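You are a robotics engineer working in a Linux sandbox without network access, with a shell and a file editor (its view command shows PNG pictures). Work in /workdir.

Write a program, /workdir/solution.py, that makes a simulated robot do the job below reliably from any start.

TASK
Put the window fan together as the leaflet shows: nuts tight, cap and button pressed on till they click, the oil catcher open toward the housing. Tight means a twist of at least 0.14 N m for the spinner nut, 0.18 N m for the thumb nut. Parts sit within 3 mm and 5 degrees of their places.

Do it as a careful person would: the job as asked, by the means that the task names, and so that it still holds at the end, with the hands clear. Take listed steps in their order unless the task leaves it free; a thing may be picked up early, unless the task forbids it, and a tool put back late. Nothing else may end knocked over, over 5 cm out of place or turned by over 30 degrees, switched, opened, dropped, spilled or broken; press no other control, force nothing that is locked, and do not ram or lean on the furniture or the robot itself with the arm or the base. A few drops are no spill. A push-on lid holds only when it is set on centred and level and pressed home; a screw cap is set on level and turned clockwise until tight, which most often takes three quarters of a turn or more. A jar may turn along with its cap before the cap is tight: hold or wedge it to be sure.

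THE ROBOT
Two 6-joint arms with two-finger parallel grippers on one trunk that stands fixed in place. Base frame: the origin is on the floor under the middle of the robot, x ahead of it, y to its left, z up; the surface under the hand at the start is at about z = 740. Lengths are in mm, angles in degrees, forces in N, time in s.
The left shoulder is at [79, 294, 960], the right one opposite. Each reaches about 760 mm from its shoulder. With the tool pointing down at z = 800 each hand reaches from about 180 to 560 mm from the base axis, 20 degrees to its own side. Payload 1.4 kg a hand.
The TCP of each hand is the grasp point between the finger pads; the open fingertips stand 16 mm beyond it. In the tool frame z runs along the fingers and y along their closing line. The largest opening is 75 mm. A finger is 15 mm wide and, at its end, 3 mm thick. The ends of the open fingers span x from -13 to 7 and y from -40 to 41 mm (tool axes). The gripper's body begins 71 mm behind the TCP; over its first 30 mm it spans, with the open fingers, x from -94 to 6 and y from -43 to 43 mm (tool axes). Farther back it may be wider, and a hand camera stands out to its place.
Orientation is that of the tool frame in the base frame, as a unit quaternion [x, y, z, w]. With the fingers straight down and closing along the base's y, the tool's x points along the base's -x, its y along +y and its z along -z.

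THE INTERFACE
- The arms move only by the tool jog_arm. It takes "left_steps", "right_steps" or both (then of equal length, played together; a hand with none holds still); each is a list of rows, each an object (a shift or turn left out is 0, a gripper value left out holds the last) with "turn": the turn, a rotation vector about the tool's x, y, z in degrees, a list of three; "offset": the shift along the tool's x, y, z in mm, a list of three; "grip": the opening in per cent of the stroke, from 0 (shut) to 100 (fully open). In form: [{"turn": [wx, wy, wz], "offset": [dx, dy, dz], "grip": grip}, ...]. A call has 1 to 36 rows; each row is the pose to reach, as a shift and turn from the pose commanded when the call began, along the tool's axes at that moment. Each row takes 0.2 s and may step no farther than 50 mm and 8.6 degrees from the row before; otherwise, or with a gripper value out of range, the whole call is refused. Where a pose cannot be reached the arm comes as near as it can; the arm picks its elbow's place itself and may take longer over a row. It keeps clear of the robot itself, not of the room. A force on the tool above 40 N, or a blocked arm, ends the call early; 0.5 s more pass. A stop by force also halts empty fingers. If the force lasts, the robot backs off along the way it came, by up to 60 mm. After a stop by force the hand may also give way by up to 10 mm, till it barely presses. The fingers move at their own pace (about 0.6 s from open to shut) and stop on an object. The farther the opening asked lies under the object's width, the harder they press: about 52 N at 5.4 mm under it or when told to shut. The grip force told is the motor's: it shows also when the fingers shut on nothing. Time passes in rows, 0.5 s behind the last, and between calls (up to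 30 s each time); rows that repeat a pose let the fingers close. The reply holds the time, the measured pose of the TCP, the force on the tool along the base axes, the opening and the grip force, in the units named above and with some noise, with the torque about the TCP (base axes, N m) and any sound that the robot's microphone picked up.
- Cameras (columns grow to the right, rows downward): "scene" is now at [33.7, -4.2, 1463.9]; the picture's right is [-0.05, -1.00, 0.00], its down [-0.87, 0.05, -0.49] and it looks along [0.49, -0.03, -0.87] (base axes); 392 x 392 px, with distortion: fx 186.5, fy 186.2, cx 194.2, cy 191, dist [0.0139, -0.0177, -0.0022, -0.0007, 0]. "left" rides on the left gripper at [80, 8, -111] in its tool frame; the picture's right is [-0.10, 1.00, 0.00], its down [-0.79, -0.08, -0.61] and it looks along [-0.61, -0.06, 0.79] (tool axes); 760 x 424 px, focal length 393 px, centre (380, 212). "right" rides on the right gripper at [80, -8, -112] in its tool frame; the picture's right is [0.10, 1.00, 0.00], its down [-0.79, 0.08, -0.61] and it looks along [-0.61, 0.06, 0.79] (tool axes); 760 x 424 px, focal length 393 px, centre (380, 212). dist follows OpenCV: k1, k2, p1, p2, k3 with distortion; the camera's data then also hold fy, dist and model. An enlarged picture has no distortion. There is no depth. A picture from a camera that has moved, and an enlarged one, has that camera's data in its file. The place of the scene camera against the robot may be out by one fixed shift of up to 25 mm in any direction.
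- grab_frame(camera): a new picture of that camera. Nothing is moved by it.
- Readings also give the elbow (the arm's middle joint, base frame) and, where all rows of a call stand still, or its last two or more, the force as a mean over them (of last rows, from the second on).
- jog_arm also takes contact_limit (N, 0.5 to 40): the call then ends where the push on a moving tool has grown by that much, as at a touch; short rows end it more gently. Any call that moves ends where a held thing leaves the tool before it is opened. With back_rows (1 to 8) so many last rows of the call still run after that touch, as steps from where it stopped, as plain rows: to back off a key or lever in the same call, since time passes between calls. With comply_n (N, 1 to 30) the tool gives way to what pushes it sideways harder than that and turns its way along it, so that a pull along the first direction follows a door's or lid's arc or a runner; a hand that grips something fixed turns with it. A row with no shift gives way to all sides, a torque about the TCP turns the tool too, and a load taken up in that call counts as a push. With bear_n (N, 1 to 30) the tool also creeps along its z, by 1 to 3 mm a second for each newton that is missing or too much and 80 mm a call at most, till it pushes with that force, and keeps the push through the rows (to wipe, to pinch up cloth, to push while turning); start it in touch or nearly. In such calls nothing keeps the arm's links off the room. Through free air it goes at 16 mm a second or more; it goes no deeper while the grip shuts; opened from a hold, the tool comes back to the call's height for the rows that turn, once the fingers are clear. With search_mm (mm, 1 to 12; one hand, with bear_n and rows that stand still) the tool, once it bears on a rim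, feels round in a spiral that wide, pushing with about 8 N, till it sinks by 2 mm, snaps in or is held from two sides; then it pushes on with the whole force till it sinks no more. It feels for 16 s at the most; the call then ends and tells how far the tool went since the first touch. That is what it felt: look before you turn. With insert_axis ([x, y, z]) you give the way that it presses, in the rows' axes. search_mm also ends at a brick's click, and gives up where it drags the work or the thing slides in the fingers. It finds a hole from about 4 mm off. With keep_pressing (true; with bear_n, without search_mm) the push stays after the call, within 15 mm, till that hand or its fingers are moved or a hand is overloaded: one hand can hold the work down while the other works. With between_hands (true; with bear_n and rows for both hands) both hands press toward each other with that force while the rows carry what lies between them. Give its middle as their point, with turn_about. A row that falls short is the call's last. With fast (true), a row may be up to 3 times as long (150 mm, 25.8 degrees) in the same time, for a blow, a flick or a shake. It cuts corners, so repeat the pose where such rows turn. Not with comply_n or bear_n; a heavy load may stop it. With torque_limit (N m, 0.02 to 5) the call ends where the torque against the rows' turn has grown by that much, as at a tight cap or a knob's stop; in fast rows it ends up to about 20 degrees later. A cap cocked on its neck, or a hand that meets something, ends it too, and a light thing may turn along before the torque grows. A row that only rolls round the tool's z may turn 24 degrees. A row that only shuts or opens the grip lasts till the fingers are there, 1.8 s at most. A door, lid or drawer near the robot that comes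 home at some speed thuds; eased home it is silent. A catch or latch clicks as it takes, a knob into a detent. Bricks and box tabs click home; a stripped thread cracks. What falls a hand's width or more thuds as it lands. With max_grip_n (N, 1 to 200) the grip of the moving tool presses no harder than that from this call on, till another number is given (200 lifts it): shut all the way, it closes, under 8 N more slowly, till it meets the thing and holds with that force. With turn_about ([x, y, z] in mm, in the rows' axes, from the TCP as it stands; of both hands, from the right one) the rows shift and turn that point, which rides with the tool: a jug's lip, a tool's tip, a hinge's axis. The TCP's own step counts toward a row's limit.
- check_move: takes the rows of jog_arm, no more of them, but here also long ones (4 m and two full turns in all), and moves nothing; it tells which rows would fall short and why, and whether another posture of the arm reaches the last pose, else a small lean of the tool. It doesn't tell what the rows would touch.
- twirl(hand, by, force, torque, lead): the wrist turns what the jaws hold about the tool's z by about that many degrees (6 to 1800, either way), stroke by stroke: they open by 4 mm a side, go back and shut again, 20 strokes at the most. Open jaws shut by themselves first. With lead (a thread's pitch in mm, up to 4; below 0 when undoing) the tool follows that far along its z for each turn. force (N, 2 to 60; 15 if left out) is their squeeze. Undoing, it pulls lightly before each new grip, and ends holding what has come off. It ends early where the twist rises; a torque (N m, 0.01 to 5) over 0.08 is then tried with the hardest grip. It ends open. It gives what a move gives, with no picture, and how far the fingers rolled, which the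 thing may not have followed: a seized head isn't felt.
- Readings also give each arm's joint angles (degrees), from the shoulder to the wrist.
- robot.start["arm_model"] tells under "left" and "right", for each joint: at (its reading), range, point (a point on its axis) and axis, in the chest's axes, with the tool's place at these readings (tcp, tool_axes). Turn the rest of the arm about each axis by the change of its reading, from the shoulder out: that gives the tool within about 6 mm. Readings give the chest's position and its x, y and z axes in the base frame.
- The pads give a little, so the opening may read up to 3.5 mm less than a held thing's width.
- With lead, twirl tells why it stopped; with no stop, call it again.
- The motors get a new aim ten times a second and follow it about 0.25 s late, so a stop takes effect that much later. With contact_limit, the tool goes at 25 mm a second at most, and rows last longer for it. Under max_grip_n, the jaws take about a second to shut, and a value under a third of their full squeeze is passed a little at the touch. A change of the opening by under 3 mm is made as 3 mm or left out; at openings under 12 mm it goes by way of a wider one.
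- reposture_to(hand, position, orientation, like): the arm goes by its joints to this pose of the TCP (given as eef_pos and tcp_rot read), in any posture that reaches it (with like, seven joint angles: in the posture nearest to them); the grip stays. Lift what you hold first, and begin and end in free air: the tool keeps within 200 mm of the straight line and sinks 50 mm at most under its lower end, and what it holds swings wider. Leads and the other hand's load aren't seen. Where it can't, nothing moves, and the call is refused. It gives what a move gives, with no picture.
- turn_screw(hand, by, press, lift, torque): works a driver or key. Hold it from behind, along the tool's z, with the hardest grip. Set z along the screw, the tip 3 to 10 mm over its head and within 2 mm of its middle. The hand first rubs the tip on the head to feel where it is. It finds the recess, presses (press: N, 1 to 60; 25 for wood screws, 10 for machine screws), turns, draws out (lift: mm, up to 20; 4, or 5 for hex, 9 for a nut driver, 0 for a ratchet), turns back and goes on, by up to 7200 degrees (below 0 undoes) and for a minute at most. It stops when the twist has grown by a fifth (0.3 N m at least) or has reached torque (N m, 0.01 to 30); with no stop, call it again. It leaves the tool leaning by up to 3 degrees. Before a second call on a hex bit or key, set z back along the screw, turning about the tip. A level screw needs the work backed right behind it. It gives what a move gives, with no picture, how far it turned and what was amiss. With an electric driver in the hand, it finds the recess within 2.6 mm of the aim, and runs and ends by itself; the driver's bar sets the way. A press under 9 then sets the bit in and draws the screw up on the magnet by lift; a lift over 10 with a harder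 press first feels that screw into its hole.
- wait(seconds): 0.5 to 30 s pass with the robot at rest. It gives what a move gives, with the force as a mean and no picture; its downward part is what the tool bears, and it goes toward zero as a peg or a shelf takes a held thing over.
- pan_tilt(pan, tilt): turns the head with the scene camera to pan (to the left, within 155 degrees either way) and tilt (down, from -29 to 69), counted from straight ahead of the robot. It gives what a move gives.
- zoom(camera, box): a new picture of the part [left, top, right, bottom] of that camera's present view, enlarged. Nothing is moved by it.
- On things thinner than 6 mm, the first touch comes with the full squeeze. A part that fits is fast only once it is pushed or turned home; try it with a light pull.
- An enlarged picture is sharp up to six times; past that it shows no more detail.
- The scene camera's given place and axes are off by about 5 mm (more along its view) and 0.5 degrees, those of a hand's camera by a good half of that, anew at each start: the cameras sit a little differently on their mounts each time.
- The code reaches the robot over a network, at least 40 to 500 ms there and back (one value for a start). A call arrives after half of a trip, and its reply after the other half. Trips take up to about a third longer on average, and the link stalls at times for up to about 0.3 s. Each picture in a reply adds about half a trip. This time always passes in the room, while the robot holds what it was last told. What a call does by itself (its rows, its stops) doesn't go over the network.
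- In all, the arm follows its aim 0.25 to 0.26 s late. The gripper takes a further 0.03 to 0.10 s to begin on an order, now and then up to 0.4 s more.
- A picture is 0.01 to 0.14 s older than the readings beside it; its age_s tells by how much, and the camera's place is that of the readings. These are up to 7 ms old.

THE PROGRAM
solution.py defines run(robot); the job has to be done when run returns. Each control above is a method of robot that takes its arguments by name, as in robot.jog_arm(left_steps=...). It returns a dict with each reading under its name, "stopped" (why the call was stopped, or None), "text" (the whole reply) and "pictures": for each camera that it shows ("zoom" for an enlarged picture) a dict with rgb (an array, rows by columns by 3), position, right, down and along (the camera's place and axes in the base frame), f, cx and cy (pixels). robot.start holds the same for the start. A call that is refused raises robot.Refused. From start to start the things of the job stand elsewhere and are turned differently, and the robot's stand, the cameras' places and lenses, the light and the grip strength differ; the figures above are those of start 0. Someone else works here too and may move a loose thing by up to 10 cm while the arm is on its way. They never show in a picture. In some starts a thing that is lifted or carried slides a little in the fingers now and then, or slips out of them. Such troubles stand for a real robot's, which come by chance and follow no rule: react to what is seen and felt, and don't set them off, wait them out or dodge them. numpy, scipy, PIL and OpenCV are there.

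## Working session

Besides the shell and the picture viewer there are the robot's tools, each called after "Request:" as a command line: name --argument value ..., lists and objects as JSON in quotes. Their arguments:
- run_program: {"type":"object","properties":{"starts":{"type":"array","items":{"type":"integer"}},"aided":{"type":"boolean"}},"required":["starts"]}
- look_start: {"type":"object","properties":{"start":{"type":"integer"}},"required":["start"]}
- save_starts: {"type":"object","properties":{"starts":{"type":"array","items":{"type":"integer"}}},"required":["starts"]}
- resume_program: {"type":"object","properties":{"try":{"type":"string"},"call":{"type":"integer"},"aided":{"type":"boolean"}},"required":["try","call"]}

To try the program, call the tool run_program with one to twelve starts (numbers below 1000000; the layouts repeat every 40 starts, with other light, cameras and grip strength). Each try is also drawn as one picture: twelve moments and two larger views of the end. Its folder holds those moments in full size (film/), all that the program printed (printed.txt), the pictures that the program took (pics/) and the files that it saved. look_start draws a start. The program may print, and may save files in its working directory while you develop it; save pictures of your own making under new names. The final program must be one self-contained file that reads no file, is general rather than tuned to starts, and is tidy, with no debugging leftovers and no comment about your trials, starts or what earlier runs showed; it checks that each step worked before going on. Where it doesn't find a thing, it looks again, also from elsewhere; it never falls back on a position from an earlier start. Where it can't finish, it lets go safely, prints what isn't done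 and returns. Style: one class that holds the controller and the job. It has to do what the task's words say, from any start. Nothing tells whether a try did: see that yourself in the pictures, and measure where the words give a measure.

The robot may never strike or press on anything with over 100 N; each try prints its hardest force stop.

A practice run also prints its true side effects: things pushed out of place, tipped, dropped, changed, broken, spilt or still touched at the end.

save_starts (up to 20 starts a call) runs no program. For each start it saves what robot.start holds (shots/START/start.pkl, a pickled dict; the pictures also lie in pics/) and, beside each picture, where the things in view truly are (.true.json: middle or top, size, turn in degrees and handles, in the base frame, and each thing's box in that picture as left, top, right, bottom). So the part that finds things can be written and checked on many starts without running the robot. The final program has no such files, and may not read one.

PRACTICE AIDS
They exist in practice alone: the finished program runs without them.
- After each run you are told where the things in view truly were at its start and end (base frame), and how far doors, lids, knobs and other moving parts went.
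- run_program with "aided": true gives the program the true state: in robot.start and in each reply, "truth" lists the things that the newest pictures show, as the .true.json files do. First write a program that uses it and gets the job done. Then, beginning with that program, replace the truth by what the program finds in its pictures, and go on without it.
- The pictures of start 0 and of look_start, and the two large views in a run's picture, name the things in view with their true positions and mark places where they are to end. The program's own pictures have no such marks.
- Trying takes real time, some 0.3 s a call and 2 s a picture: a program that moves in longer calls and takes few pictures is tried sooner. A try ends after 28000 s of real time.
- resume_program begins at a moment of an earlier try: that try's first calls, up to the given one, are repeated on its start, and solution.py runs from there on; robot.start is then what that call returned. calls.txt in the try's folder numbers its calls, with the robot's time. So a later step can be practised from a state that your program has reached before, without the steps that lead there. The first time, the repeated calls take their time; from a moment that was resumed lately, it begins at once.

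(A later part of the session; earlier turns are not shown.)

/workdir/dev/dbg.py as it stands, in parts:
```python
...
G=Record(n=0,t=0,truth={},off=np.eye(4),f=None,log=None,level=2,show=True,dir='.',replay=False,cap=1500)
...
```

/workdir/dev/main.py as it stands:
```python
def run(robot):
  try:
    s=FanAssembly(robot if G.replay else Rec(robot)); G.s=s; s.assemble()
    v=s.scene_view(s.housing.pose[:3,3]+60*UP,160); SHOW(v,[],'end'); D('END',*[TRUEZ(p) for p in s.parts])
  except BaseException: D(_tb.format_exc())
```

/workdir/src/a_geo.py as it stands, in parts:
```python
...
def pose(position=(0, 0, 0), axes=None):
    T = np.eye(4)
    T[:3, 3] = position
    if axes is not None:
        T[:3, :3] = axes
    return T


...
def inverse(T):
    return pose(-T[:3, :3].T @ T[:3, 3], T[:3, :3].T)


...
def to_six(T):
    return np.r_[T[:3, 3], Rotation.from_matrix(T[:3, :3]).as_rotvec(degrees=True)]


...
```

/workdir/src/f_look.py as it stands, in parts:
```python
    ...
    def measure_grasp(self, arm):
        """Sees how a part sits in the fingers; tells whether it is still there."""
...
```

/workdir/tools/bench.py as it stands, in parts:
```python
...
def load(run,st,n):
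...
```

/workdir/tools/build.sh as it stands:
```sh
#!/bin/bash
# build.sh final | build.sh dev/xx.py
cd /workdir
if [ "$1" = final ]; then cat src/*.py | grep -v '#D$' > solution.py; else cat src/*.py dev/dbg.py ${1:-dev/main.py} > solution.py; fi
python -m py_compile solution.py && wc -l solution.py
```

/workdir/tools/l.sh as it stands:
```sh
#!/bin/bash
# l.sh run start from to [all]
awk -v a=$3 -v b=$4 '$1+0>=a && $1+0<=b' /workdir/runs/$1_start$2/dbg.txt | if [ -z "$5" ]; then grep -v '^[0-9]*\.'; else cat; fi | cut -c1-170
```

```bash
cd /workdir && tools/l.sh 025 122 967 990 | cut -c1-170; for s in "025 121" "024 101" "023 92"; do set -- $s; awk '/held oil/{on=1} /DONE oil/{on=0} on' runs/$1_start$2/dbg.txt | grep -v '^[0-9]*\.' | cut -c1-170; done; sed -n 60,178p src/d_vision.py
```

```text
967  gripped 49.40 [0.1 -0.8 -0.9 0.4 -0.2 0.4]
969 held oil catcher 0.88 [2.87 0.09 0.09 -0.47 -10.36 0.66] 49.40
970 watch 0.97 [456.4 61.7 804.5] tilt 0 dir -159 yaw -86.5
974  seat using 0.87 356 [0.2 -0.1 -0.6 0.1] guard 0.78 331 [1.3 -0. -1.2 -0.2] part 1.00 [-2.7 -0. -1.2 0.4 7.6 -0.4]
977  seat using 0.87 360 [0.2 -0.5 -0.4 0. ] guard 0.79 411 [0.8 -0.3 -0.5 -0.2] part 0.98 [-0.1 -0. 0.1 0.3 0.2 0. ]
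979   lower 21.66 20.75 [0.6 -20.7 0.5 0.1 -0. -0.1] 
980   lower 9.66 9.08 [-0. -9.1 0.1 0.1 -0. -0.1] 
981   lower -1.80 0.66 [0.6 -0.6 0.4 0.2 0. -0.2] 
986  seat using 0.86 350 [0.5 -0.2 -0.3 -0.1] guard 0.81 337 [1.6 -0.7 -1.5 -0.2] part 0.86 [0.4 0.8 0.2 1.1 0.6 1.6]
986  gap [0.8 -0.2 1. ] 1.94 
986 DONE oil catcher  t 2015.40
986 plan speed button 4.23 direct 4.23 pick 1.15 place 2.98 True
986   way right [0. 0. 9.] 0 [-16. 41. 104. 42. -2. 37.] [50. 46. 84. 57. -3. -90.]
797 held oil catcher 0.91 [-0.28 0.14 -0.08 -0.82 -10.93 0.38] 49.30
798 watch 0.95 [ 461.3 -105.1 804.5] tilt 0 dir 168 yaw -89.1
802  seat using 0.87 339 [1.4 0.9 -0. 0.3] guard 0.81 249 [2.4 0.8 -0.1 0.1] part 0.93 [6.4 -0.1 3.9 0.8 7.5 -0.4]
806  seat using 0.88 329 [0.7 -0.2 0.4 -0. ] guard 0.80 394 [0. -0.4 -0.5 0.2] part 0.69 [0.1 -0.1 -0.1 1. -2.5 0.3]
810   lower 23.57 21.70 [-1.2 -21.7 0.3 -0.1 -0.4 -0. ] 
811   lower 18.57 18.40 [-0.9 -18.4 0.6 -0.1 -0.4 -0. ] 
812   lower 6.57 9.59 [-0.9 -9.6 0.9 0. -0.4 -0.1] 
813   lower -1.80 8.91 [-0.7 -8.9 1.1 0.1 -0.3 -0.1] 
815   jiggle 8.00 [-0.8 -7.9 1.9 0.3 0.3 -0. ] 
816   lower -1.80 4.61 [-0.5 -4.5 2. 0.5 0.1 -0.3] 
817   lower -3.80 2.32 [-0.2 -2.2 2. 0.6 0.2 -0.2] 
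818   lower -5.80 1.91 [-0.1 -1.8 1.9 0.6 0.2 -0.1] 
823  seat using 0.86 335 [1.1 0.8 0. 0. ] guard 0.87 237 [2. 1.7 0.2 -0.4] part 0.89 [-0.3 0.2 -1.7 0.8 1.1 0.7]
823  gap [1.2 -0.6 0.7] 0.90 
816 held oil catcher 0.91 [3.01 -0.15 1.06 -0.78 -11.45 0. ] 49.30
817 watch 0.95 [ 456.9 -123.5 804.5] tilt 0 dir -172 yaw -91.2
821  seat using 0.71 377 [4.9 1.7 0.8 -0.1] guard 0.83 238 [8.5 -1.2 -0.3 0.5] part 1.00 [-2.7 -0. -1.3 0.6 7.9 -0.4]
828  seat using 0.87 355 [1.8 0.7 -0.2 0. ] guard 0.79 396 [2.1 1.4 -0.3 0.2] part 1.00 [-0. 0. -0. -0.1 0.3 0. ]
833   lower 22.37 26.17 [-0.5 -26.2 0.2 0.1 0.1 -0. ] 
834   lower 17.37 22.02 [0.7 -22. 0.1 0.2 0.2 -0.2] 
835   lower 12.37 19.83 [0.7 -19.7 0.5 0.4 0.1 -0.3] 
836   lower 0.37 4.52 [0.1 -4.4 0.4 0.4 0.1 -0.2] 
837   lower -1.63 2.42 [0.1 -2.3 0.2 0.4 0.1 -0.2] 
838   lower -3.63 0.63 [0.1 -0.5 0.2 0.4 0.1 -0.2] 
843  seat using 0.84 358 [2.1 1.1 -0.3 -0.2] guard 0.88 260 [0.3 1.2 -1.3 0.9] part 0.88 [0.9 -0.5 0.6 0.7 0.3 0. ]
843  gap [0.6 -0.4 1. ] 0.68 
876 held oil catcher 0.88 [3.06 0.03 0.3 -0.83 -10.02 0.11] 49.30
877 watch 0.95 [453.5 -90.5 804.5] tilt 0 dir 167 yaw -91.2
881  seat using 0.87 350 [0.9 0.5 -0.2 0.2] guard 0.81 296 [2.5 0.6 -0.7 0.1] part 1.00 [-2.4 0.1 -1.1 0.1 6.7 -0.3]
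885  seat using 0.86 346 [0.5 -0.8 -0.1 -0.1] guard 0.79 367 [1.1 -0.2 -0.1 0. ] part 1.00 [-0. -0. 0.1 0.3 0.4 0. ]
891   lower 19.96 21.26 [-0.9 -21.3 -1.9 -0. 0.1 0.2] 
892   lower 14.96 19.48 [0.3 -19.5 -1.3 0.1 0.1 -0. ] 
893   lower 2.96 6.73 [-0.3 -6.7 -1.6 0.2 0. -0.2] 
894   lower -1.80 2.32 [0.2 -2.3 -1.2 0.2 0. -0.2] 
895   lower -3.80 0.82 [0.2 -0.8 -1.1 0.2 0. -0.2] 
900  seat using 0.83 348 [0.3 -0.5 -0.7 -0.2] guard 0.81 182 [0.6 0.5 -0.5 -0.1] part 0.92 [0.5 0. -0.6 0.8 0.4 0.3]
900  gap [-0.3 -0.6 1. ] 0.71 


def stripiness(view, shape, poses):
    """How clearly the bars of a grille stand out from its gaps, for some poses of it: from about 0 to 1."""
    if shape.bars is None:
        return np.zeros(len(poses))
    bars, gaps = np.split(project(view, shape.bars @ poses[:, :3, :3].transpose(0, 2, 1) + poses[:, None, :3, 3]), 2, 1)
    contrast, inside = (sample(view.image, bars) - sample(view.image, gaps))[..., 0], margin(view, bars) > 0
    return (np.tanh(contrast / 15) * inside).sum(1) / (inside.sum(1) + 20)


def best_move(view, thing, moves, slack, screens=()):
    """Which of some small moves lays a thing's outline best on the edges, give or take `slack` mm; and how well."""
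    points, _, along, weight = (column[::1 + len(column) // 250] for column in traced(view, thing, screens))
    if len(points) < 10:
        return np.eye(4), 0.0
    blur = max(1, round(slack * pixels_per_mm(view, points.mean(0))))
    if blur not in view.fields:
        view.fields[blur] = edge_field(view.image, blur)
    pixels = project(view, points @ moves[:, :3, :3].transpose(0, 2, 1) + moves[:, None, :3, 3])
    wanted = np.c_[along[:, 1] ** 2 - along[:, 0] ** 2, -2 * along[:, 0] * along[:, 1]] * weight[:, None]
    score = ((sample(view.fields[blur], pixels) * wanted).sum(2) * (margin(view, pixels) > 0)).sum(1) / weight.sum()
    return moves[score.argmax()], score.max()


def flat_moves(reach, step):
    steps = np.arange(-reach, reach + 1e-6, step)
    return shifts(grid(steps, steps, (0,)))


def edges_near(view, thing, screens, reach):
    """Across each sample of a thing's outline, the strongest edges within `reach` mm."""
    points, pixels, along, weight = traced(view, thing, screens)
    if len(points) < 8:
        return None
    across = np.c_[-along[:, 1], along[:, 0]]
    local = carry(inverse(view.camera.pose), points)
    slope = np.c_[across, -(across * local[:, :2]).sum(1) / local[:, 2]] * (view.f / local[:, 2:])
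    slope = slope @ view.camera.pose[:3, :3].T
    reach = int(np.clip(reach * pixels_per_mm(view, points.mean(0)), 3, 60))
    steps = np.arange(-reach - 2, reach + 3)
    line = pixels[:, None] + steps[:, None] * across[:, None]
    profile = sum(sample(view.image, line + side * along[:, None]) for side in (-1.5, 0, 1.5)) / 3
    change = np.linalg.norm(profile[:, 2:] - profile[:, :-2], axis=2) / 2
    a, b, c = change[:, :-2], change[:, 1:-1], change[:, 2:]
    peaks = np.where((b >= a) & (b > c) & (b > 1.0), b, 0)
    offsets = steps[2:-2] + 0.5 * (a - c) / np.minimum(a - 2 * b + c, -1e-6)
    best = np.argsort(-peaks, 1)[:, :4]
    peaks = np.take_along_axis(peaks, best, 1)
    return Record(view=view, thing=thing, points=points, slope=slope, weight=weight, reach=reach,
                  offsets=np.where(peaks > 0, np.take_along_axis(offsets, best, 1), 0), strengths=peaks / (peaks + 4))


def fit(views, things, reaches, screens=(), cameras=()):
    """Moves the guesses of things and cameras till the outlines lie on the edges, seeking them ever nearer.

    Each thing is left with `match` (the share of its outline on an edge), `support` (a score to compare guesses by)
    and `seen` (how much of it shows); each guess with `information`, the inverse of its covariance.
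    """
    unknowns = [*things, *cameras]
    columns = {id(u): slice(6 * k, 6 * k + 6) for k, u in enumerate(unknowns)}
    prior = np.diag(np.concatenate([u.spread for u in unknowns]) ** -2)
    x = np.concatenate([u.step for u in unknowns])
    for reach in reaches:
        terms = [edges_near(view, thing, [*screens, *(t for t in things if t is not thing)], reach)
                 for view in views for thing in things]
        terms, start = [term for term in terms if term], x
        for term in terms:
            term.J = np.zeros((len(term.points), len(x)))
            for u, sign in ((term.thing, 1), (term.view.camera, -1)):
                if id(u) in columns:
                    lever = np.radians(np.cross(term.points - carry(u.frame, u.step[:3]), term.slope))
                    term.J[:, columns[id(u)]] = sign * np.c_[term.slope @ u.frame[:3, :3], lever @ u.frame[:3, :3]]
        for narrowing in (2.0, 2.6, 3.3, 4.0):
            H, pull = prior.copy(), -prior @ start
            for term in terms:
                sigma = max(term.reach / narrowing, 0.9)
                misses = term.offsets - (term.J @ (x - start))[:, None]
                scores = term.strengths * np.exp(-0.5 * (misses / sigma) ** 2)
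                term.scores = scores.max(1)
                weight = term.scores * term.weight * min(1.0, 80 / term.weight.sum()) / sigma ** 2
                H += term.J.T * weight @ term.J
                pull += term.J.T @ (weight * term.offsets[np.arange(len(weight)), scores.argmax(1)])
            x = start + np.linalg.solve(H, pull)
        for u in unknowns:
            u.step, u.information = x[columns[id(u)]], H[columns[id(u)], columns[id(u)]]
            u.pose = u.frame @ from_six(u.step) @ inverse(u.frame) @ u.first
    for thing in things:
        own = [term for term in terms if term.thing is thing]
        thing.seen = sum(term.weight.sum() for term in own)
        thing.match = sum(term.weight @ (term.scores > 0.2) for term in own) / max(thing.seen, 10)
        thing.support = sum(term.weight @ (term.scores - 0.2) for term in own)
        thing.support += 200 * stripiness(views[0], thing.shape, thing.pose[None])[0]


def lock_on_bars(view, thing, screens):
    """Edges alone don't tell one ring of a grille from the next: gives the nearby guess in which its bars show."""
    if thing.shape.bars is None or stripiness(view, thing.shape, thing.pose[None]) > 0.55:
        return thing
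    frame = pose(carry(thing.pose, thing.shape.bars.mean(0)), view.camera.pose[:3, :3])
    tilts = np.array([turn(x=tilt) for tilt in range(-16, 17)])
    moves = shifts(grid((0,), range(-4, 5), range(-10, 11)))[:, None] @ tilts
    poses = frame @ moves @ inverse(frame) @ thing.pose
    scores = np.array([stripiness(view, thing.shape, row) for row in poses])
    other = guess(thing.shape, poses[np.unravel_index(scores.argmax(), scores.shape)], (2, 2, 2, 2, 2, 2), thing.frame)
    fit([view], [other], (1.5, 1, 0.7), screens)
    return other if stripiness(view, thing.shape, other.pose[None]) > 0.5 else thing


def back_to_front(view, T):
    """Whether a pose of the catcher has it the wrong way round: its back is smooth, its open side shows edges."""
    facing, steps = unit(carry(inverse(T), view.camera.pose[:3, 3]) - 13 * UP)[2], np.arange(-21, 21, 0.5)
    pixels = project(view, carry(T, grid(steps, steps, (26 * (facing > 0),))))
    face = np.log(5 + sample(view.rgb, pixels.reshape(len(steps), -1, 2)).mean(2))
    roughness = np.percentile(np.abs(cv2.GaussianBlur(face, (0, 0), 2) - cv2.GaussianBlur(face, (0, 0), 4)), 70)
    D("  rough", facing, 1000 * roughness, level=2)  #D
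    return facing > 0.45 and roughness < 0.008 or facing < -0.45 and roughness > 0.013
```

```bash
cd /workdir && ls tools dev; cat dev/dbg.py | head -120; sed -n 1,60p tools/bench.py; ls runs/025_start106/pics | head -3; ls runs/025_start106/pics | wc -l
```

```text
dev:
base0.py
base1.py
dbg.py
e1.py
e2.py
e3.py
e4.py
e5.py
e6.py
e7.py
far.py
lib.py
main.py
t1.py
t2.py
t3.py
vis0.py

tools:
aim_sum.py
bench.py
build.sh
c1.py
d2.py
depth.py
dry.py
f0.py
f1.py
f2.py
h1.py
h2.py
h3.py
j.py
k1.py
k2.py
k3.py
k4.py
k5.py
k6.py
k7.py
l.sh
l1.py
lag.py
lay.py
mkcache.py
mkguard.py
mkheld.py
mksurvey.py
mont.py
o1.py
p1.py
q1.py
raw.py
replay.py
s.sh
s1.py
s2.py
sub.py
t_aim.py
t_aim2.py
t_b.py
t_cal.py
t_col.py
t_gap.py
t_guard.py
t_held.py
t_hook.py
t_insp.py
t_one.py
t_open.py
t_rough.py
t_route.py
t_scene.py
tr.py
tries.py
v1.py
v2.py
v3.py
v4.py
v5.py
wash.py
wob.py
wrap.py


# ---- dev only
import pickle as _pk, os as _os, time as _time, traceback as _tb
np.set_printoptions(precision=2,suppress=True,linewidth=250)
G=Record(n=0,t=0,truth={},off=np.eye(4),f=None,log=None,level=2,show=True,dir='.',replay=False,cap=1500)
def D(*a,level=1):
    if G.f is None: G.f=open(G.dir+'/dbg.txt','w')
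    print(f'{G.n}'+'.'*(level-1),*[f'{x:.2f}' if isinstance(x,(float,np.floating)) else ' '.join(str(x).split()).replace('[ ','[') if isinstance(x,np.ndarray) else x for x in a],file=G.f); G.f.flush()
def SHOW(view,things,tag):
    if not G.show: return
    im=np.ascontiguousarray(view.rgb[...,::-1].astype(np.uint8))
    for t,c in zip(things,((0,0,255),(0,200,0),(255,0,255),(255,100,0))*9):
        for u in traced(view,t)[1]: cv2.circle(im,(int(u[0]*16),int(u[1]*16)),12,c,-1,cv2.LINE_AA,4)
    cv2.imwrite(f'{G.dir}/o{G.n:04d}_{tag}.jpg',im)
def WHERE(part,gauge=False):
    if part.pose is None: return 'NONE'
    H=part.name=='housing'; T=part.pose@pose((0,-21,59.5) if H else part.middle); ts=G.truth.get('window fan housing' if H else part.name)
    s=f'{T[:3,3].round(1)} tilt {angle(T[:3,2],UP):.0f} dir {heading(T[:3,2]):.0f} yaw {heading(T[:3,0]):.1f}'
    if ts:
        t=min(ts,key=lambda t:np.linalg.norm(t['centre']-T[:3,3]))
        if gauge: G.off=pose((*t['centre'][:2],0))@turn(z=wrap(t['yaw']-heading(T[:3,0]))*.5)@pose((*-T[:2,3],0))
        s+=f" | err {(carry(G.off,T[:3,3])-t['centre']).round(1)} tilt {t['tilt']} yaw {t['yaw']}"
    return ' '.join(s.split())
def _note(r):
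    G.t=r.get('t',G.t); by={}
    if 'left_eef_pos' in r: G.r=r
    for t in r.get('truth') or (): by.setdefault(t['name'],[]).append(t)
    for k,v in by.items():
        if k=='thumb nut' and len(v)==1: v=v+sorted(G.truth.get(k,[]),key=lambda t:-np.linalg.norm(np.subtract(t['centre'],v[0]['centre'])))[:1]
        G.truth[k]=v
def _pack(r):
    r=dict(r); r['pictures']={k:{**v,'rgb':cv2.imencode('.png',np.asarray(v['rgb']),[cv2.IMWRITE_PNG_COMPRESSION,1])[1].tobytes()} for k,v in r.get('pictures',{}).items()}; return r
def SNAP(s):
    arms=[{**{k:v for k,v in vars(a).items() if k!='sightings'},'held':[k for k,p in enumerate(s.parts) if p is a.held]} for a in s.arms]
    return dict(n=G.n,arms=arms,parts=[(p.pose,p.placed) for p in s.parts],housing=s.housing.pose,boards=[(b.pose,b.home) for b in s.boards],scene=s.scene and s.scene.pose,fixtures=[f.pose for f in s.fixtures],off=G.off,truth=G.truth)
class Rec:
    def __init__(s,robot):
        s.t0=_time.time(); s.snap=open('snap.pkl','wb'); s.robot=robot; s.start=robot.start; s.Refused=robot.Refused; G.log=open('log.pkl','wb'); _pk.dump(('start',{},_pack(robot.start)),G.log); _note(robot.start)
    def __getattr__(s,name):
        def f(**kw):
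            G.n+=1
            if hasattr(G,'s') and (name!='jog_arm' or G.n%5==0): _pk.dump(SNAP(G.s),s.snap); s.snap.flush()
            if G.n>G.cap: raise GeneratorExit('call cap')
            try: r=getattr(s.robot,name)(**kw)
            except s.Refused as e: _pk.dump((name,kw,str(e)),G.log); D('REFUSED',name,e); raise
            _pk.dump((name,kw,_pack(r)),G.log); G.log.flush(); _note(r); G.cap*=not _os.path.exists('/workdir/tmp/STOP')
            if name not in('zoom','grab_frame','check_move'):
                x=[l for l in r['text'].split('\n') if l.split(':')[0] not in s.start and 'allow a turn' not in l and 'mean force' not in l and 'stops so far' not in l]
                if x: D('TEXT',x)
            return r
        return f
def TRUEZ(part):
    ts=G.truth.get(part.name); h=G.truth.get('window fan housing')
    if not ts or not h: return ''
    H=pose((*h[0]['centre'][:2],745))@turn(z=h[0]['yaw'])@shift(y=21); c=carry(H@part.seat,part.middle); t=min(ts,key=lambda t:np.linalg.norm(t['centre']-c))
    return f"T{(t['centre']-c).round().astype(int).tolist()}/{t['tilt']}/{t['yaw']:.0f}".replace(' ','')
# from bench import * ; s=load('013',2,633) -> controller in the state just before call n; picture calls give the logged pictures from n on
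import sys,glob,pickle,time; sys.path.insert(0,'/workdir/tools')
from replay import entries,unpack
exec(compile(''.join(open(f).read() for f in sorted(glob.glob('/workdir/src/*.py')))+open('/workdir/dev/dbg.py').read(),'all','exec'))
G.f=sys.stdout; G.dir='/workdir/tmp'
def snaps(d):
    with open(d+'/snap.pkl','rb') as f:
        while True:
            try: yield pickle.load(f)
            except (EOFError,pickle.UnpicklingError): return
def load(run,st,n):
    d=glob.glob(f'/workdir/runs/{run}_start{st}')[0]; q=[x for x in snaps(d) if x['n']<=n][-1]; pics=[]; over=None
    for k,(name,kw,r) in enumerate(entries(d)):
        if k==0: start=unpack(r)
        elif k<n and name=='grab_frame' and kw['camera']=='scene': over=r
        elif k>=n:
            if name not in('zoom','grab_frame'): break
            pics.append(unpack(r))
    return build(start,q,pics,over,n)
def build(start,q,pics,over,n):
    def pic(**kw):
        r=pics.pop(0) if len(pics)>1 else pics[0]; _note(r); p=list(r['pictures'].values())[0]
        return {**r,'pictures':{k:p for k in('zoom','left','right','scene')}}
    s=FanAssembly(Record(start=start,zoom=pic,grab_frame=pic)); G.n,G.off,G.truth=n,q['off'],q['truth']
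    for p,(T,pl) in zip(s.parts,q['parts']): p.pose,p.placed,p.done=T,pl,pl
    for a,v in zip(s.arms,q['arms']): vars(a).update(v); a.held=s.parts[v['held'][0]] if v['held'] else None
    shape=add_box(new_shape(6.0),(*-BOARD_HALF,0),(*BOARD_HALF,10),1.0)
    s.housing.pose=q['housing']; s.boards=[Record(shape=shape,pose=T,home=h,middle=UP) for T,h in q['boards']]; s.scene=guess(None,q['scene'],[1]*6)
    s.fixtures[0].pose=q['fixtures'][0]
    for T in q['fixtures'][1:]: s.fixtures.append(Record(shape=add_solid(new_shape(),corners((175,-225,0),(315,225,330))),pose=T))
    s.overview=new_view(unpack(over)['pictures']['scene'],s.scene)
    s.overview.table=np.median(sample(s.overview.rgb,project(s.overview,grid(range(220,330,10),range(-450,450,10),(TABLE,)))[None])[0],0)
    s.chart=Record(hues=np.zeros(CHART_SIZE+(3,)),eye=np.array([34,0,1464.])); s.P={p.name.split()[-1]:p for p in s.parts}
    s.arm=min(s.arms,key=lambda a:abs(a.links[0])+(a.links[1]<0)*100)
    return s
000_left.json
000_left.png
000_right.json
480
```

```bash
cd /workdir && cat > tools/t_catch.py <<'EOF'
import re,os
from bench import *
G.show=False; G.f=open(os.devnull,'w')
import bench
for run,st in [('025',106),('025',122),('025',121),('024',101),('023',92),('025',104),('024',102),('023',87)]:
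    d=f'/workdir/runs/{run}_start{st}'
    if not os.path.exists(d+'/log.pkl'): print('no log',d); continue
    for n in [int(l.split()[0]) for l in open(d+'/dbg.txt') if ' held oil' in l][:2]:
        s=load(run,st,n); arm=[a for a in s.arms if a.held][0]
        orig=bench.likeliest
        def spy(view,options,reaches,screens):
            r=orig(view,options,reaches,screens)
            print(run,st,n,' '.join(f"{to_six(inverse(o.frame)@o.pose@inverse(arm.held.pose)@o.frame)[4]:.0f}:{o.support:.0f},{o.match:.2f}{'*' if o is r else ''}" for o in options))
            return r
        bench.likeliest=spy
        try: s.measure_grasp(arm)
        finally: bench.likeliest=orig
EOF
cd tools && timeout 500 python3 t_catch.py
```

```text
025 106 970 7:50,0.83* 7:47,0.78 7:47,0.77 7:46,0.75 -4:32,0.89 7:51,0.86 -5:33,0.93 7:51,0.85 -43:10,0.45 23:16,0.46
025 106 1153 7:49,0.82* 7:28,0.70 -6:25,0.84 7:44,0.76 -4:32,0.88 7:49,0.82 -5:29,0.94 7:49,0.82 -43:10,0.47 27:15,0.46
025 122 969 -1:29,0.71 -8:31,0.78 -2:15,0.60 -1:15,0.60 -2:31,1.00 -1:29,0.71 -11:37,0.90* -1:29,0.82 -25:20,0.61 1:25,0.65
025 121 797 -11:37,0.91* -5:16,0.58 -6:21,0.64 -4:18,0.53 -3:31,0.99 -0:26,0.92 -11:37,0.91 -3:31,0.99 -27:17,0.66 -4:12,0.48
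024 101 816 -3:30,0.87 -10:35,0.91 -5:15,0.56 -5:21,0.64 -4:30,0.96 -3:30,0.87 -13:34,0.88* -3:31,0.98 -19:25,0.69 -3:9,0.43
023 92 876 -0:28,0.93 -8:30,0.86 -1:11,0.50 -4:20,0.66 -3:30,0.99 -10:35,0.89 -11:35,0.88* -2:29,0.94 -27:19,0.60 -3:9,0.43
025 104 803 0:41,0.76 -2:25,0.68 -2:0,0.37 -5:-1,0.39 2:46,0.76 -1:52,0.82* -8:16,0.56 13:34,0.69 -24:24,0.59 21:31,0.65
025 104 819 1:28,0.80 -7:28,0.69 -1:21,0.62 2:17,0.57 -2:36,0.99* 1:28,0.80 -13:29,0.68 0:30,0.83 -24:23,0.67 0:31,0.97
024 102 731 2:38,0.74 3:35,0.72 -6:31,0.64 -3:3,0.36 0:47,0.79* 0:43,0.85 -12:27,0.62 10:4,0.49 -25:32,0.62 26:12,0.48
024 102 753 1:43,0.77 -7:25,0.61 -8:35,0.69 -5:6,0.40 0:46,0.86* 1:43,0.77 -10:33,0.67 11:4,0.34 -25:32,0.68 26:8,0.46
023 87 175 -1:28,0.96* 0:26,0.92 3:23,0.83 -9:12,0.60 5:9,0.51 -1:29,0.96 -3:18,0.68 1:11,0.61 -14:10,0.55 15:7,0.43
023 87 787 0:53,0.87* 1:42,0.80 -6:28,0.65 2:7,0.49 -0:30,0.66 0:53,0.87 -9:29,0.65 11:10,0.44 -23:15,0.59 24:9,0.45
```

```bash
cd /workdir && rm -f tmp/STOP && tools/build.sh final && cp solution.py old/final026.py && grep -n -E '\bD\(|SHOW|TRUEZ|WHERE|_tb|\bG\.|open\(|pickle|truth|#D' solution.py; awk 'length>120' solution.py | wc -l; grep -c '^class ' solution.py; sed -n 1,40p solution.py; grep -n '#' solution.py | grep -v -- '-----' | cut -c1-150 | head -70
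```

```text
2073 solution.py
0
1
"""Puts the window fan together as its leaflet shows.

The scene camera finds the housing and the parts by colour and outline. Each arm learns its own errors by looking at
the housing, which is then drawn within reach. One part after another is looked at closely, taken up, measured in the
fingers, aimed at its seat with the hand's camera and lowered onto it. Nuts are turned till the wrist feels them tight,
cap and button are pressed till a click is heard, and every part is seen on its seat before the next one is taken.
"""
import contextlib
import functools
import itertools
import re
from types import SimpleNamespace as Record

import cv2
import numpy as np
from scipy.optimize import least_squares
from scipy.spatial import ConvexHull
from scipy.spatial.transform import Rotation

# ---------------------------------------------------------------- poses (4 x 4, mm and degrees)

UP = np.array([0.0, 0.0, 1.0])


def unit(v):
    v = np.asarray(v, float)
    return v / np.maximum(np.linalg.norm(v, axis=-1, keepdims=True), 1e-9)


def pose(position=(0, 0, 0), axes=None):
    T = np.eye(4)
    T[:3, 3] = position
    if axes is not None:
        T[:3, :3] = axes
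    return T


def shift(x=0.0, y=0.0, z=0.0):
    return pose((x, y, z))

110:JOINT_GIVE = np.array([0.05, 0.05, 0.04, 0.33, 0.3, 0.3])  # degrees per N m, not seen by the readings
111:SERVO_GIVE = np.degrees(1 / np.array([80.0, 80.0, 80.0, 10.0, 10.0, 10.0]))  # degrees per N m, reading against command
116:# An arm's errors: the zero of each joint, the pose of its base, the pose of its camera.
345:WASHER_REST = np.array([110.0, -105.0, 18.0])  # the top of a boss on a board
350:LOPSIDED, EARED, SQUARE, ROUND = 1, 2, 4, 36  # the symmetry of the housing, the guard, the oil catcher and the rest
353:# A finger's edge as its camera sees it; y counts from the face of the pad.
826:HOVER = 35  # mm over a grasp, from where the hand looks at the part
827:SEATED = 3.5  # mm that a fitted part may seem to lie over its seat
828:ATTEMPTS = 6  # troubles after which a step is given up
829:TIGHTER = 0.25  # N m beyond what the task asks, as the joints' friction blurs the torque
830:AIMS = ((0, 0, 0), (0, 0, 0), (0, 2.5, 0), (0, -2.5, 0), (2, 0, 0), (-2, 0, 0), (0, 5, 0), (0, -5, 0))  # about a seat
831:JIGGLES = (1.2, 2.0, 3.0, 3.5, 4.0, 4.5)  # N
1512:        # A loose part may fall the last bit onto its seat, and beside a thin one the fingers may brush the ground.
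```

Request:
run_program --starts '[30,31,32,33,34,35,36,37,38,39]' --aided false

```text
start 30: the program ran to its end; ended at 1519 s after 822 calls; force stops 0; side effects: none; picture: runs/026_start30/film.png
truly, at the start (base frame, mm): window fan housing middle [569.0, -45.0, 799.0], turned -90.0 degrees; brass spacer middle [486.0, 368.0, 756.0], turned 63.0 degrees; grease ring middle [664.0, 289.0, 776.0], turned 102.0 degrees; fan wheel middle [339.0, 161.0, 759.0], turned 165.0 degrees; red washer middle [676.0, 141.0, 760.0], turned -89.0 degrees; fan guard middle [631.0, -305.0, 780.0], turned -89.0 degrees; oil catcher middle [347.0, 365.0, 753.0], turned -55.0 degrees; spinner nut middle [459.0, -190.0, 763.0], turned 1.0 degrees; thumb nut middle [364.0, -462.0, 748.0], turned 52.0 degrees; thumb nut middle [364.0, -317.0, 748.0], turned -20.0 degrees; guard cap middle [488.0, -367.0, 756.0], turned 107.0 degrees; speed button middle [473.0, -419.0, 760.0], turned -15.0 degrees; fan wheel board middle [563.0, 244.0, 751.0], turned -89.0 degrees; fan guard board middle [576.0, -326.0, 745.0], turned -89.0 degrees; red lacquer tray middle [434.0, -785.0, 749.0], turned -90.0 degrees
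truly, at the end (base frame, mm): window fan housing middle [450.0, -39.0, 799.0], turned -89.0 degrees; grease ring middle [470.0, -39.0, 796.0], turned 57.0 degrees; fan wheel middle [472.0, -41.0, 793.0], turned -108.0 degrees; fan guard middle [471.0, -40.0, 837.0], turned -89.0 degrees; oil catcher middle [352.0, -1.0, 775.0], turned -90.0 degrees; thumb nut middle [553.0, 45.0, 854.0], turned 68.0 degrees; thumb nut middle [389.0, -123.0, 854.0], turned 107.0 degrees; guard cap middle [471.0, -40.0, 867.0], turned 177.0 degrees; speed button middle [342.0, -75.0, 786.0], turned 56.0 degrees
The fan is put together.

start 31: the program ran to its end; ended at 1844 s after 930 calls; force stops 0; side effects: none; picture: runs/026_start31/film.png
truly, at the start (base frame, mm): window fan housing middle [544.0, -95.0, 799.0], turned -90.0 degrees; brass spacer middle [406.0, 282.0, 756.0], turned 89.0 degrees; grease ring middle [676.0, 320.0, 774.0], turned 69.0 degrees; fan wheel middle [396.0, 127.0, 765.0], turned -12.0 degrees; fan guard middle [619.0, -360.0, 780.0], turned -90.0 degrees; oil catcher middle [496.0, 257.0, 775.0], turned -102.0 degrees; spinner nut middle [362.0, -432.0, 753.0], turned -146.0 degrees; thumb nut middle [390.0, -329.0, 753.0], turned 102.0 degrees; thumb nut middle [489.0, -231.0, 752.0], turned -33.0 degrees; guard cap middle [406.0, -499.0, 756.0], turned -71.0 degrees; speed button middle [482.0, -457.0, 760.0], turned -147.0 degrees; fan guard board middle [564.0, -380.0, 745.0], turned -90.0 degrees
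truly, at the end (base frame, mm): window fan housing middle [468.0, -94.0, 799.0], turned -90.0 degrees; grease ring middle [489.0, -95.0, 796.0], turned 25.0 degrees; fan wheel middle [490.0, -93.0, 793.0], turned -42.0 degrees; fan guard middle [488.0, -94.0, 837.0], turned -91.0 degrees; oil catcher middle [370.0, -54.0, 775.0], turned -91.0 degrees; thumb nut middle [572.0, -11.0, 854.0], turned 89.0 degrees; thumb nut middle [405.0, -177.0, 854.0], turned 98.0 degrees; guard cap middle [488.0, -94.0, 867.0], turned -51.0 degrees; speed button middle [360.0, -128.0, 786.0], turned -89.0 degrees
The fan is put together.

start 32: the program ran to its end; ended at 1513 s after 797 calls; force stops 0; side effects: none; picture: runs/026_start32/film.png
truly, at the start (base frame, mm): window fan housing middle [600.0, -33.0, 799.0], turned -93.0 degrees; brass spacer middle [403.0, 298.0, 746.0], turned 168.0 degrees; grease ring middle [738.0, 326.0, 775.0], turned 59.0 degrees; fan wheel middle [527.0, 181.0, 765.0], turned -90.0 degrees; fan guard middle [682.0, -418.0, 780.0], turned -3.0 degrees; oil catcher middle [398.0, 194.0, 765.0], turned -152.0 degrees; spinner nut middle [397.0, -296.0, 753.0], turned -21.0 degrees; thumb nut middle [529.0, -181.0, 752.0], turned -101.0 degrees; thumb nut middle [486.0, -216.0, 758.0], turned -167.0 degrees; guard cap middle [331.0, -405.0, 746.0], turned 43.0 degrees; speed button middle [459.0, -452.0, 760.0], turned -164.0 degrees; fan guard board middle [614.0, -330.0, 745.0], turned -90.0 degrees
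truly, at the end (base frame, mm): window fan housing middle [479.0, -63.0, 799.0], turned -91.0 degrees; grease ring middle [500.0, -64.0, 796.0], turned -6.0 degrees; fan wheel middle [500.0, -65.0, 793.0], turned -121.0 degrees; fan guard middle [500.0, -64.0, 837.0], turned 89.0 degrees; oil catcher middle [398.0, 194.0, 765.0], turned -152.0 degrees; thumb nut middle [304.0, -234.0, 748.0], turned -79.0 degrees; thumb nut middle [584.0, 18.0, 854.0], turned 175.0 degrees; guard cap middle [331.0, -405.0, 746.0], turned 43.0 degrees; speed button middle [459.0, -452.0, 760.0], turned -164.0 degrees
Not done: thumb nut, thumb nut, guard cap, oil catcher, speed button. With the first of these, the housing isn't to be seen.

start 33: the program ran to its end; ended at 1770 s after 920 calls; force stops 0; side effects: none; picture: runs/026_start33/film.png
truly, at the start (base frame, mm): window fan housing middle [567.0, -111.0, 799.0], turned -92.0 degrees; brass spacer middle [318.0, 101.0, 746.0], turned 155.0 degrees; grease ring middle [710.0, 261.0, 774.0], turned 130.0 degrees; fan wheel middle [488.0, 193.0, 765.0], turned -99.0 degrees; fan guard middle [667.0, -439.0, 780.0], turned 0.0 degrees; oil catcher middle [342.0, 53.0, 765.0], turned 5.0 degrees; spinner nut middle [356.0, -320.0, 753.0], turned 14.0 degrees; thumb nut middle [469.0, -286.0, 758.0], turned 114.0 degrees; thumb nut middle [374.0, -497.0, 748.0], turned 123.0 degrees; guard cap middle [322.0, -381.0, 746.0], turned 178.0 degrees; speed button middle [522.0, -466.0, 760.0], turned -10.0 degrees; fan guard board middle [569.0, -399.0, 745.0], turned -90.0 degrees; fan wheel board middle [570.0, 171.0, 751.0], turned -90.0 degrees
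truly, at the end (base frame, mm): window fan housing middle [450.0, -108.0, 799.0], turned -93.0 degrees; grease ring middle [473.0, -110.0, 796.0], turned 55.0 degrees; fan wheel middle [471.0, -111.0, 793.0], turned -171.0 degrees; red washer middle [472.0, -110.0, 810.0], turned -122.0 degrees; fan guard middle [472.0, -110.0, 837.0], turned 87.0 degrees; oil catcher middle [355.0, -64.0, 775.0], turned -92.0 degrees; thumb nut middle [558.0, -30.0, 854.0], turned 97.0 degrees; thumb nut middle [385.0, -189.0, 854.0], turned -71.0 degrees; guard cap middle [472.0, -110.0, 867.0], turned 146.0 degrees; speed button middle [341.0, -139.0, 786.0], turned 38.0 degrees
The fan is put together.

start 34: the program ran to its end; ended at 1714 s after 903 calls; force stops 0; side effects: none; picture: runs/026_start34/film.png
truly, at the start (base frame, mm): window fan housing middle [617.0, -89.0, 799.0], turned -86.0 degrees; brass spacer middle [428.0, 298.0, 751.0], turned 92.0 degrees; grease ring middle [747.0, 286.0, 774.0], turned 29.0 degrees; fan wheel middle [521.0, 131.0, 765.0], turned -91.0 degrees; fan guard middle [657.0, -362.0, 780.0], turned -91.0 degrees; oil catcher middle [392.0, 87.0, 765.0], turned -180.0 degrees; spinner nut middle [415.0, -314.0, 753.0], turned 48.0 degrees; thumb nut middle [520.0, -249.0, 758.0], turned -144.0 degrees; thumb nut middle [483.0, -430.0, 758.0], turned 71.0 degrees; guard cap middle [516.0, -516.0, 756.0], turned -169.0 degrees; speed button middle [394.0, -409.0, 750.0], turned 45.0 degrees; fan guard board middle [602.0, -381.0, 745.0], turned -91.0 degrees
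truly, at the end (base frame, mm): window fan housing middle [451.0, -96.0, 799.0], turned -87.0 degrees; grease ring middle [472.0, -96.0, 796.0], turned -41.0 degrees; fan wheel middle [473.0, -96.0, 793.0], turned -97.0 degrees; fan guard middle [473.0, -95.0, 837.0], turned 93.0 degrees; oil catcher middle [352.0, -60.0, 775.0], turned -88.0 degrees; thumb nut middle [393.0, -182.0, 854.0], turned -6.0 degrees; thumb nut middle [551.0, -8.0, 854.0], turned 169.0 degrees; guard cap middle [473.0, -95.0, 867.0], turned -106.0 degrees; speed button middle [345.0, -136.0, 786.0], turned -143.0 degrees
The fan is put together.

start 35: the program ran to its end; ended at 1993 s after 895 calls; force stops 0; side effects: none; picture: runs/026_start35/film.png
truly, at the start (base frame, mm): window fan housing middle [544.0, 5.0, 799.0], turned -90.0 degrees; brass spacer middle [421.0, 352.0, 756.0], turned -14.0 degrees; grease ring middle [685.0, 390.0, 774.0], turned 14.0 degrees; fan wheel middle [389.0, 241.0, 764.0], turned 2.0 degrees; red washer middle [674.0, 185.0, 760.0], turned -90.0 degrees; fan guard middle [601.0, -255.0, 780.0], turned 171.0 degrees; oil catcher middle [364.0, 371.0, 765.0], turned 123.0 degrees; spinner nut middle [410.0, -288.0, 763.0], turned 148.0 degrees; thumb nut middle [402.0, -387.0, 758.0], turned -157.0 degrees; thumb nut middle [400.0, -131.0, 752.0], turned -46.0 degrees; guard cap middle [340.0, -215.0, 746.0], turned 69.0 degrees; speed button middle [346.0, -372.0, 750.0], turned 99.0 degrees; fan wheel board middle [564.0, 290.0, 751.0], turned -90.0 degrees; fan guard board middle [564.0, -280.0, 745.0], turned -90.0 degrees; red lacquer tray middle [434.0, -735.0, 749.0], turned -90.0 degrees
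truly, at the end (base frame, mm): window fan housing middle [458.0, 5.0, 799.0], turned -89.0 degrees; grease ring middle [479.0, 6.0, 796.0], turned -75.0 degrees; fan wheel middle [479.0, 3.0, 793.0], turned -154.0 degrees; fan guard middle [479.0, 4.0, 837.0], turned -90.0 degrees; oil catcher middle [360.0, 44.0, 775.0], turned -90.0 degrees; thumb nut middle [561.0, 89.0, 854.0], turned -4.0 degrees; thumb nut middle [397.0, -79.0, 854.0], turned -75.0 degrees; guard cap middle [479.0, 4.0, 867.0], turned -88.0 degrees; speed button middle [350.0, -32.0, 786.0], turned -81.0 degrees
The fan is put together.

start 36: the program ran to its end; ended at 1816 s after 904 calls; force stops 0; side effects: none; picture: runs/026_start36/film.png
truly, at the start (base frame, mm): window fan housing middle [534.0, -136.0, 799.0], turned 83.0 degrees; brass spacer middle [406.0, 236.0, 756.0], turned 117.0 degrees; grease ring middle [662.0, 255.0, 775.0], turned 23.0 degrees; fan wheel middle [392.0, 110.0, 764.0], turned -87.0 degrees; red washer middle [674.0, 35.0, 760.0], turned -90.0 degrees; fan guard middle [619.0, -410.0, 780.0], turned -90.0 degrees; oil catcher middle [501.0, 276.0, 775.0], turned -95.0 degrees; spinner nut middle [479.0, -293.0, 763.0], turned -171.0 degrees; thumb nut middle [434.0, -536.0, 758.0], turned 111.0 degrees; thumb nut middle [383.0, -295.0, 748.0], turned -136.0 degrees; guard cap middle [387.0, -358.0, 752.0], turned -35.0 degrees; speed button middle [353.0, -465.0, 750.0], turned 10.0 degrees; fan guard board middle [564.0, -430.0, 745.0], turned -90.0 degrees; fan wheel board middle [564.0, 140.0, 751.0], turned -90.0 degrees
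truly, at the end (base frame, mm): window fan housing middle [373.0, -146.0, 799.0], turned 78.0 degrees; grease ring middle [353.0, -142.0, 796.0], turned -20.0 degrees; fan wheel middle [354.0, -143.0, 793.0], turned -77.0 degrees; red washer middle [352.0, -141.0, 810.0], turned 177.0 degrees; fan guard middle [353.0, -142.0, 837.0], turned -102.0 degrees; oil catcher middle [461.0, -207.0, 775.0], turned 78.0 degrees; spinner nut middle [353.0, -142.0, 826.0], turned -104.0 degrees; thumb nut middle [254.0, -205.0, 854.0], turned 84.0 degrees; thumb nut middle [451.0, -78.0, 854.0], turned 29.0 degrees; guard cap middle [353.0, -142.0, 867.0], turned 93.0 degrees; speed button middle [486.0, -135.0, 786.0], turned -68.0 degrees
The fan is put together.

start 37: the program ran to its end; ended at 2032 s after 945 calls; force stops 0; side effects: none; picture: runs/026_start37/film.png
truly, at the start (base frame, mm): window fan housing middle [569.0, -58.0, 799.0], turned -90.0 degrees; brass spacer middle [380.0, 389.0, 746.0], turned -84.0 degrees; grease ring middle [640.0, 305.0, 776.0], turned -123.0 degrees; fan wheel middle [366.0, 172.0, 761.0], turned -178.0 degrees; fan guard middle [675.0, -407.0, 779.0], turned -36.0 degrees; oil catcher middle [512.0, 102.0, 775.0], turned 156.0 degrees; spinner nut middle [385.0, -275.0, 758.0], turned -179.0 degrees; thumb nut middle [402.0, -455.0, 758.0], turned 101.0 degrees; thumb nut middle [494.0, -440.0, 758.0], turned 84.0 degrees; guard cap middle [419.0, -218.0, 756.0], turned -56.0 degrees; speed button middle [485.0, -202.0, 760.0], turned -161.0 degrees; fan guard board middle [564.0, -330.0, 745.0], turned -90.0 degrees; fan wheel board middle [564.0, 240.0, 751.0], turned -90.0 degrees
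truly, at the end (base frame, mm): window fan housing middle [457.0, -47.0, 799.0], turned -87.0 degrees; grease ring middle [477.0, -46.0, 796.0], turned -157.0 degrees; fan wheel middle [477.0, -48.0, 793.0], turned 153.0 degrees; fan guard middle [479.0, -47.0, 837.0], turned 93.0 degrees; oil catcher middle [358.0, -13.0, 775.0], turned -88.0 degrees; thumb nut middle [557.0, 40.0, 854.0], turned 106.0 degrees; thumb nut middle [399.0, -133.0, 854.0], turned -117.0 degrees; guard cap middle [479.0, -47.0, 867.0], turned -74.0 degrees; speed button middle [351.0, -87.0, 786.0], turned -18.0 degrees
The fan is put together.

start 38: the program ran to its end; ended at 1698 s after 938 calls; force stops 0; side effects: none; picture: runs/026_start38/film.png
truly, at the start (base frame, mm): window fan housing middle [564.0, -47.0, 799.0], turned -97.0 degrees; brass spacer middle [294.0, 147.0, 746.0], turned -15.0 degrees; grease ring middle [664.0, 313.0, 776.0], turned -93.0 degrees; fan wheel middle [477.0, 181.0, 765.0], turned -90.0 degrees; red washer middle [674.0, 135.0, 760.0], turned -90.0 degrees; fan guard middle [649.0, -371.0, 780.0], turned -2.0 degrees; oil catcher middle [372.0, 371.0, 765.0], turned 72.0 degrees; spinner nut middle [356.0, -302.0, 753.0], turned 55.0 degrees; thumb nut middle [347.0, -194.0, 748.0], turned 158.0 degrees; thumb nut middle [478.0, -285.0, 758.0], turned 79.0 degrees; guard cap middle [259.0, -376.0, 746.0], turned -49.0 degrees; speed button middle [438.0, -425.0, 760.0], turned 12.0 degrees; fan guard board middle [564.0, -330.0, 745.0], turned -90.0 degrees; fan wheel board middle [564.0, 240.0, 751.0], turned -90.0 degrees
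truly, at the end (base frame, mm): window fan housing middle [476.0, -42.0, 799.0], turned -99.0 degrees; grease ring middle [495.0, -45.0, 796.0], turned -127.0 degrees; fan wheel middle [497.0, -47.0, 793.0], turned -109.0 degrees; fan guard middle [497.0, -46.0, 837.0], turned 81.0 degrees; oil catcher middle [385.0, 13.0, 775.0], turned -99.0 degrees; thumb nut middle [591.0, 25.0, 854.0], turned -168.0 degrees; thumb nut middle [402.0, -114.0, 854.0], turned -153.0 degrees; guard cap middle [497.0, -46.0, 867.0], turned -77.0 degrees; speed button middle [364.0, -60.0, 786.0], turned -118.0 degrees
The fan is put together.

start 39: the program ran to its end; ended at 1858 s after 889 calls; force stops 0; side effects: none; picture: runs/026_start39/film.png
truly, at the start (base frame, mm): window fan housing middle [551.0, -80.0, 799.0], turned -88.0 degrees; brass spacer middle [353.0, 47.0, 746.0], turned 91.0 degrees; grease ring middle [642.0, 322.0, 776.0], turned -171.0 degrees; fan wheel middle [390.0, 168.0, 763.0], turned 104.0 degrees; red washer middle [680.0, 100.0, 760.0], turned -89.0 degrees; fan guard middle [635.0, -347.0, 780.0], turned -89.0 degrees; oil catcher middle [455.0, 299.0, 775.0], turned 103.0 degrees; spinner nut middle [411.0, -510.0, 759.0], turned 53.0 degrees; thumb nut middle [429.0, -281.0, 758.0], turned 34.0 degrees; thumb nut middle [342.0, -284.0, 748.0], turned 45.0 degrees; guard cap middle [227.0, -317.0, 746.0], turned -59.0 degrees; speed button middle [478.0, -352.0, 760.0], turned -165.0 degrees; fan wheel board middle [567.0, 202.0, 751.0], turned -89.0 degrees
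truly, at the end (base frame, mm): window fan housing middle [452.0, -80.0, 799.0], turned -88.0 degrees; grease ring middle [474.0, -79.0, 796.0], turned 138.0 degrees; fan wheel middle [472.0, -78.0, 793.0], turned 81.0 degrees; fan guard middle [474.0, -80.0, 837.0], turned -88.0 degrees; oil catcher middle [354.0, -43.0, 775.0], turned -88.0 degrees; thumb nut middle [393.0, -165.0, 854.0], turned 11.0 degrees; thumb nut middle [553.0, 6.0, 854.0], turned 15.0 degrees; guard cap middle [474.0, -80.0, 867.0], turned -67.0 degrees; speed button middle [345.0, -119.0, 786.0], turned -113.0 degrees
The fan is put together.
```

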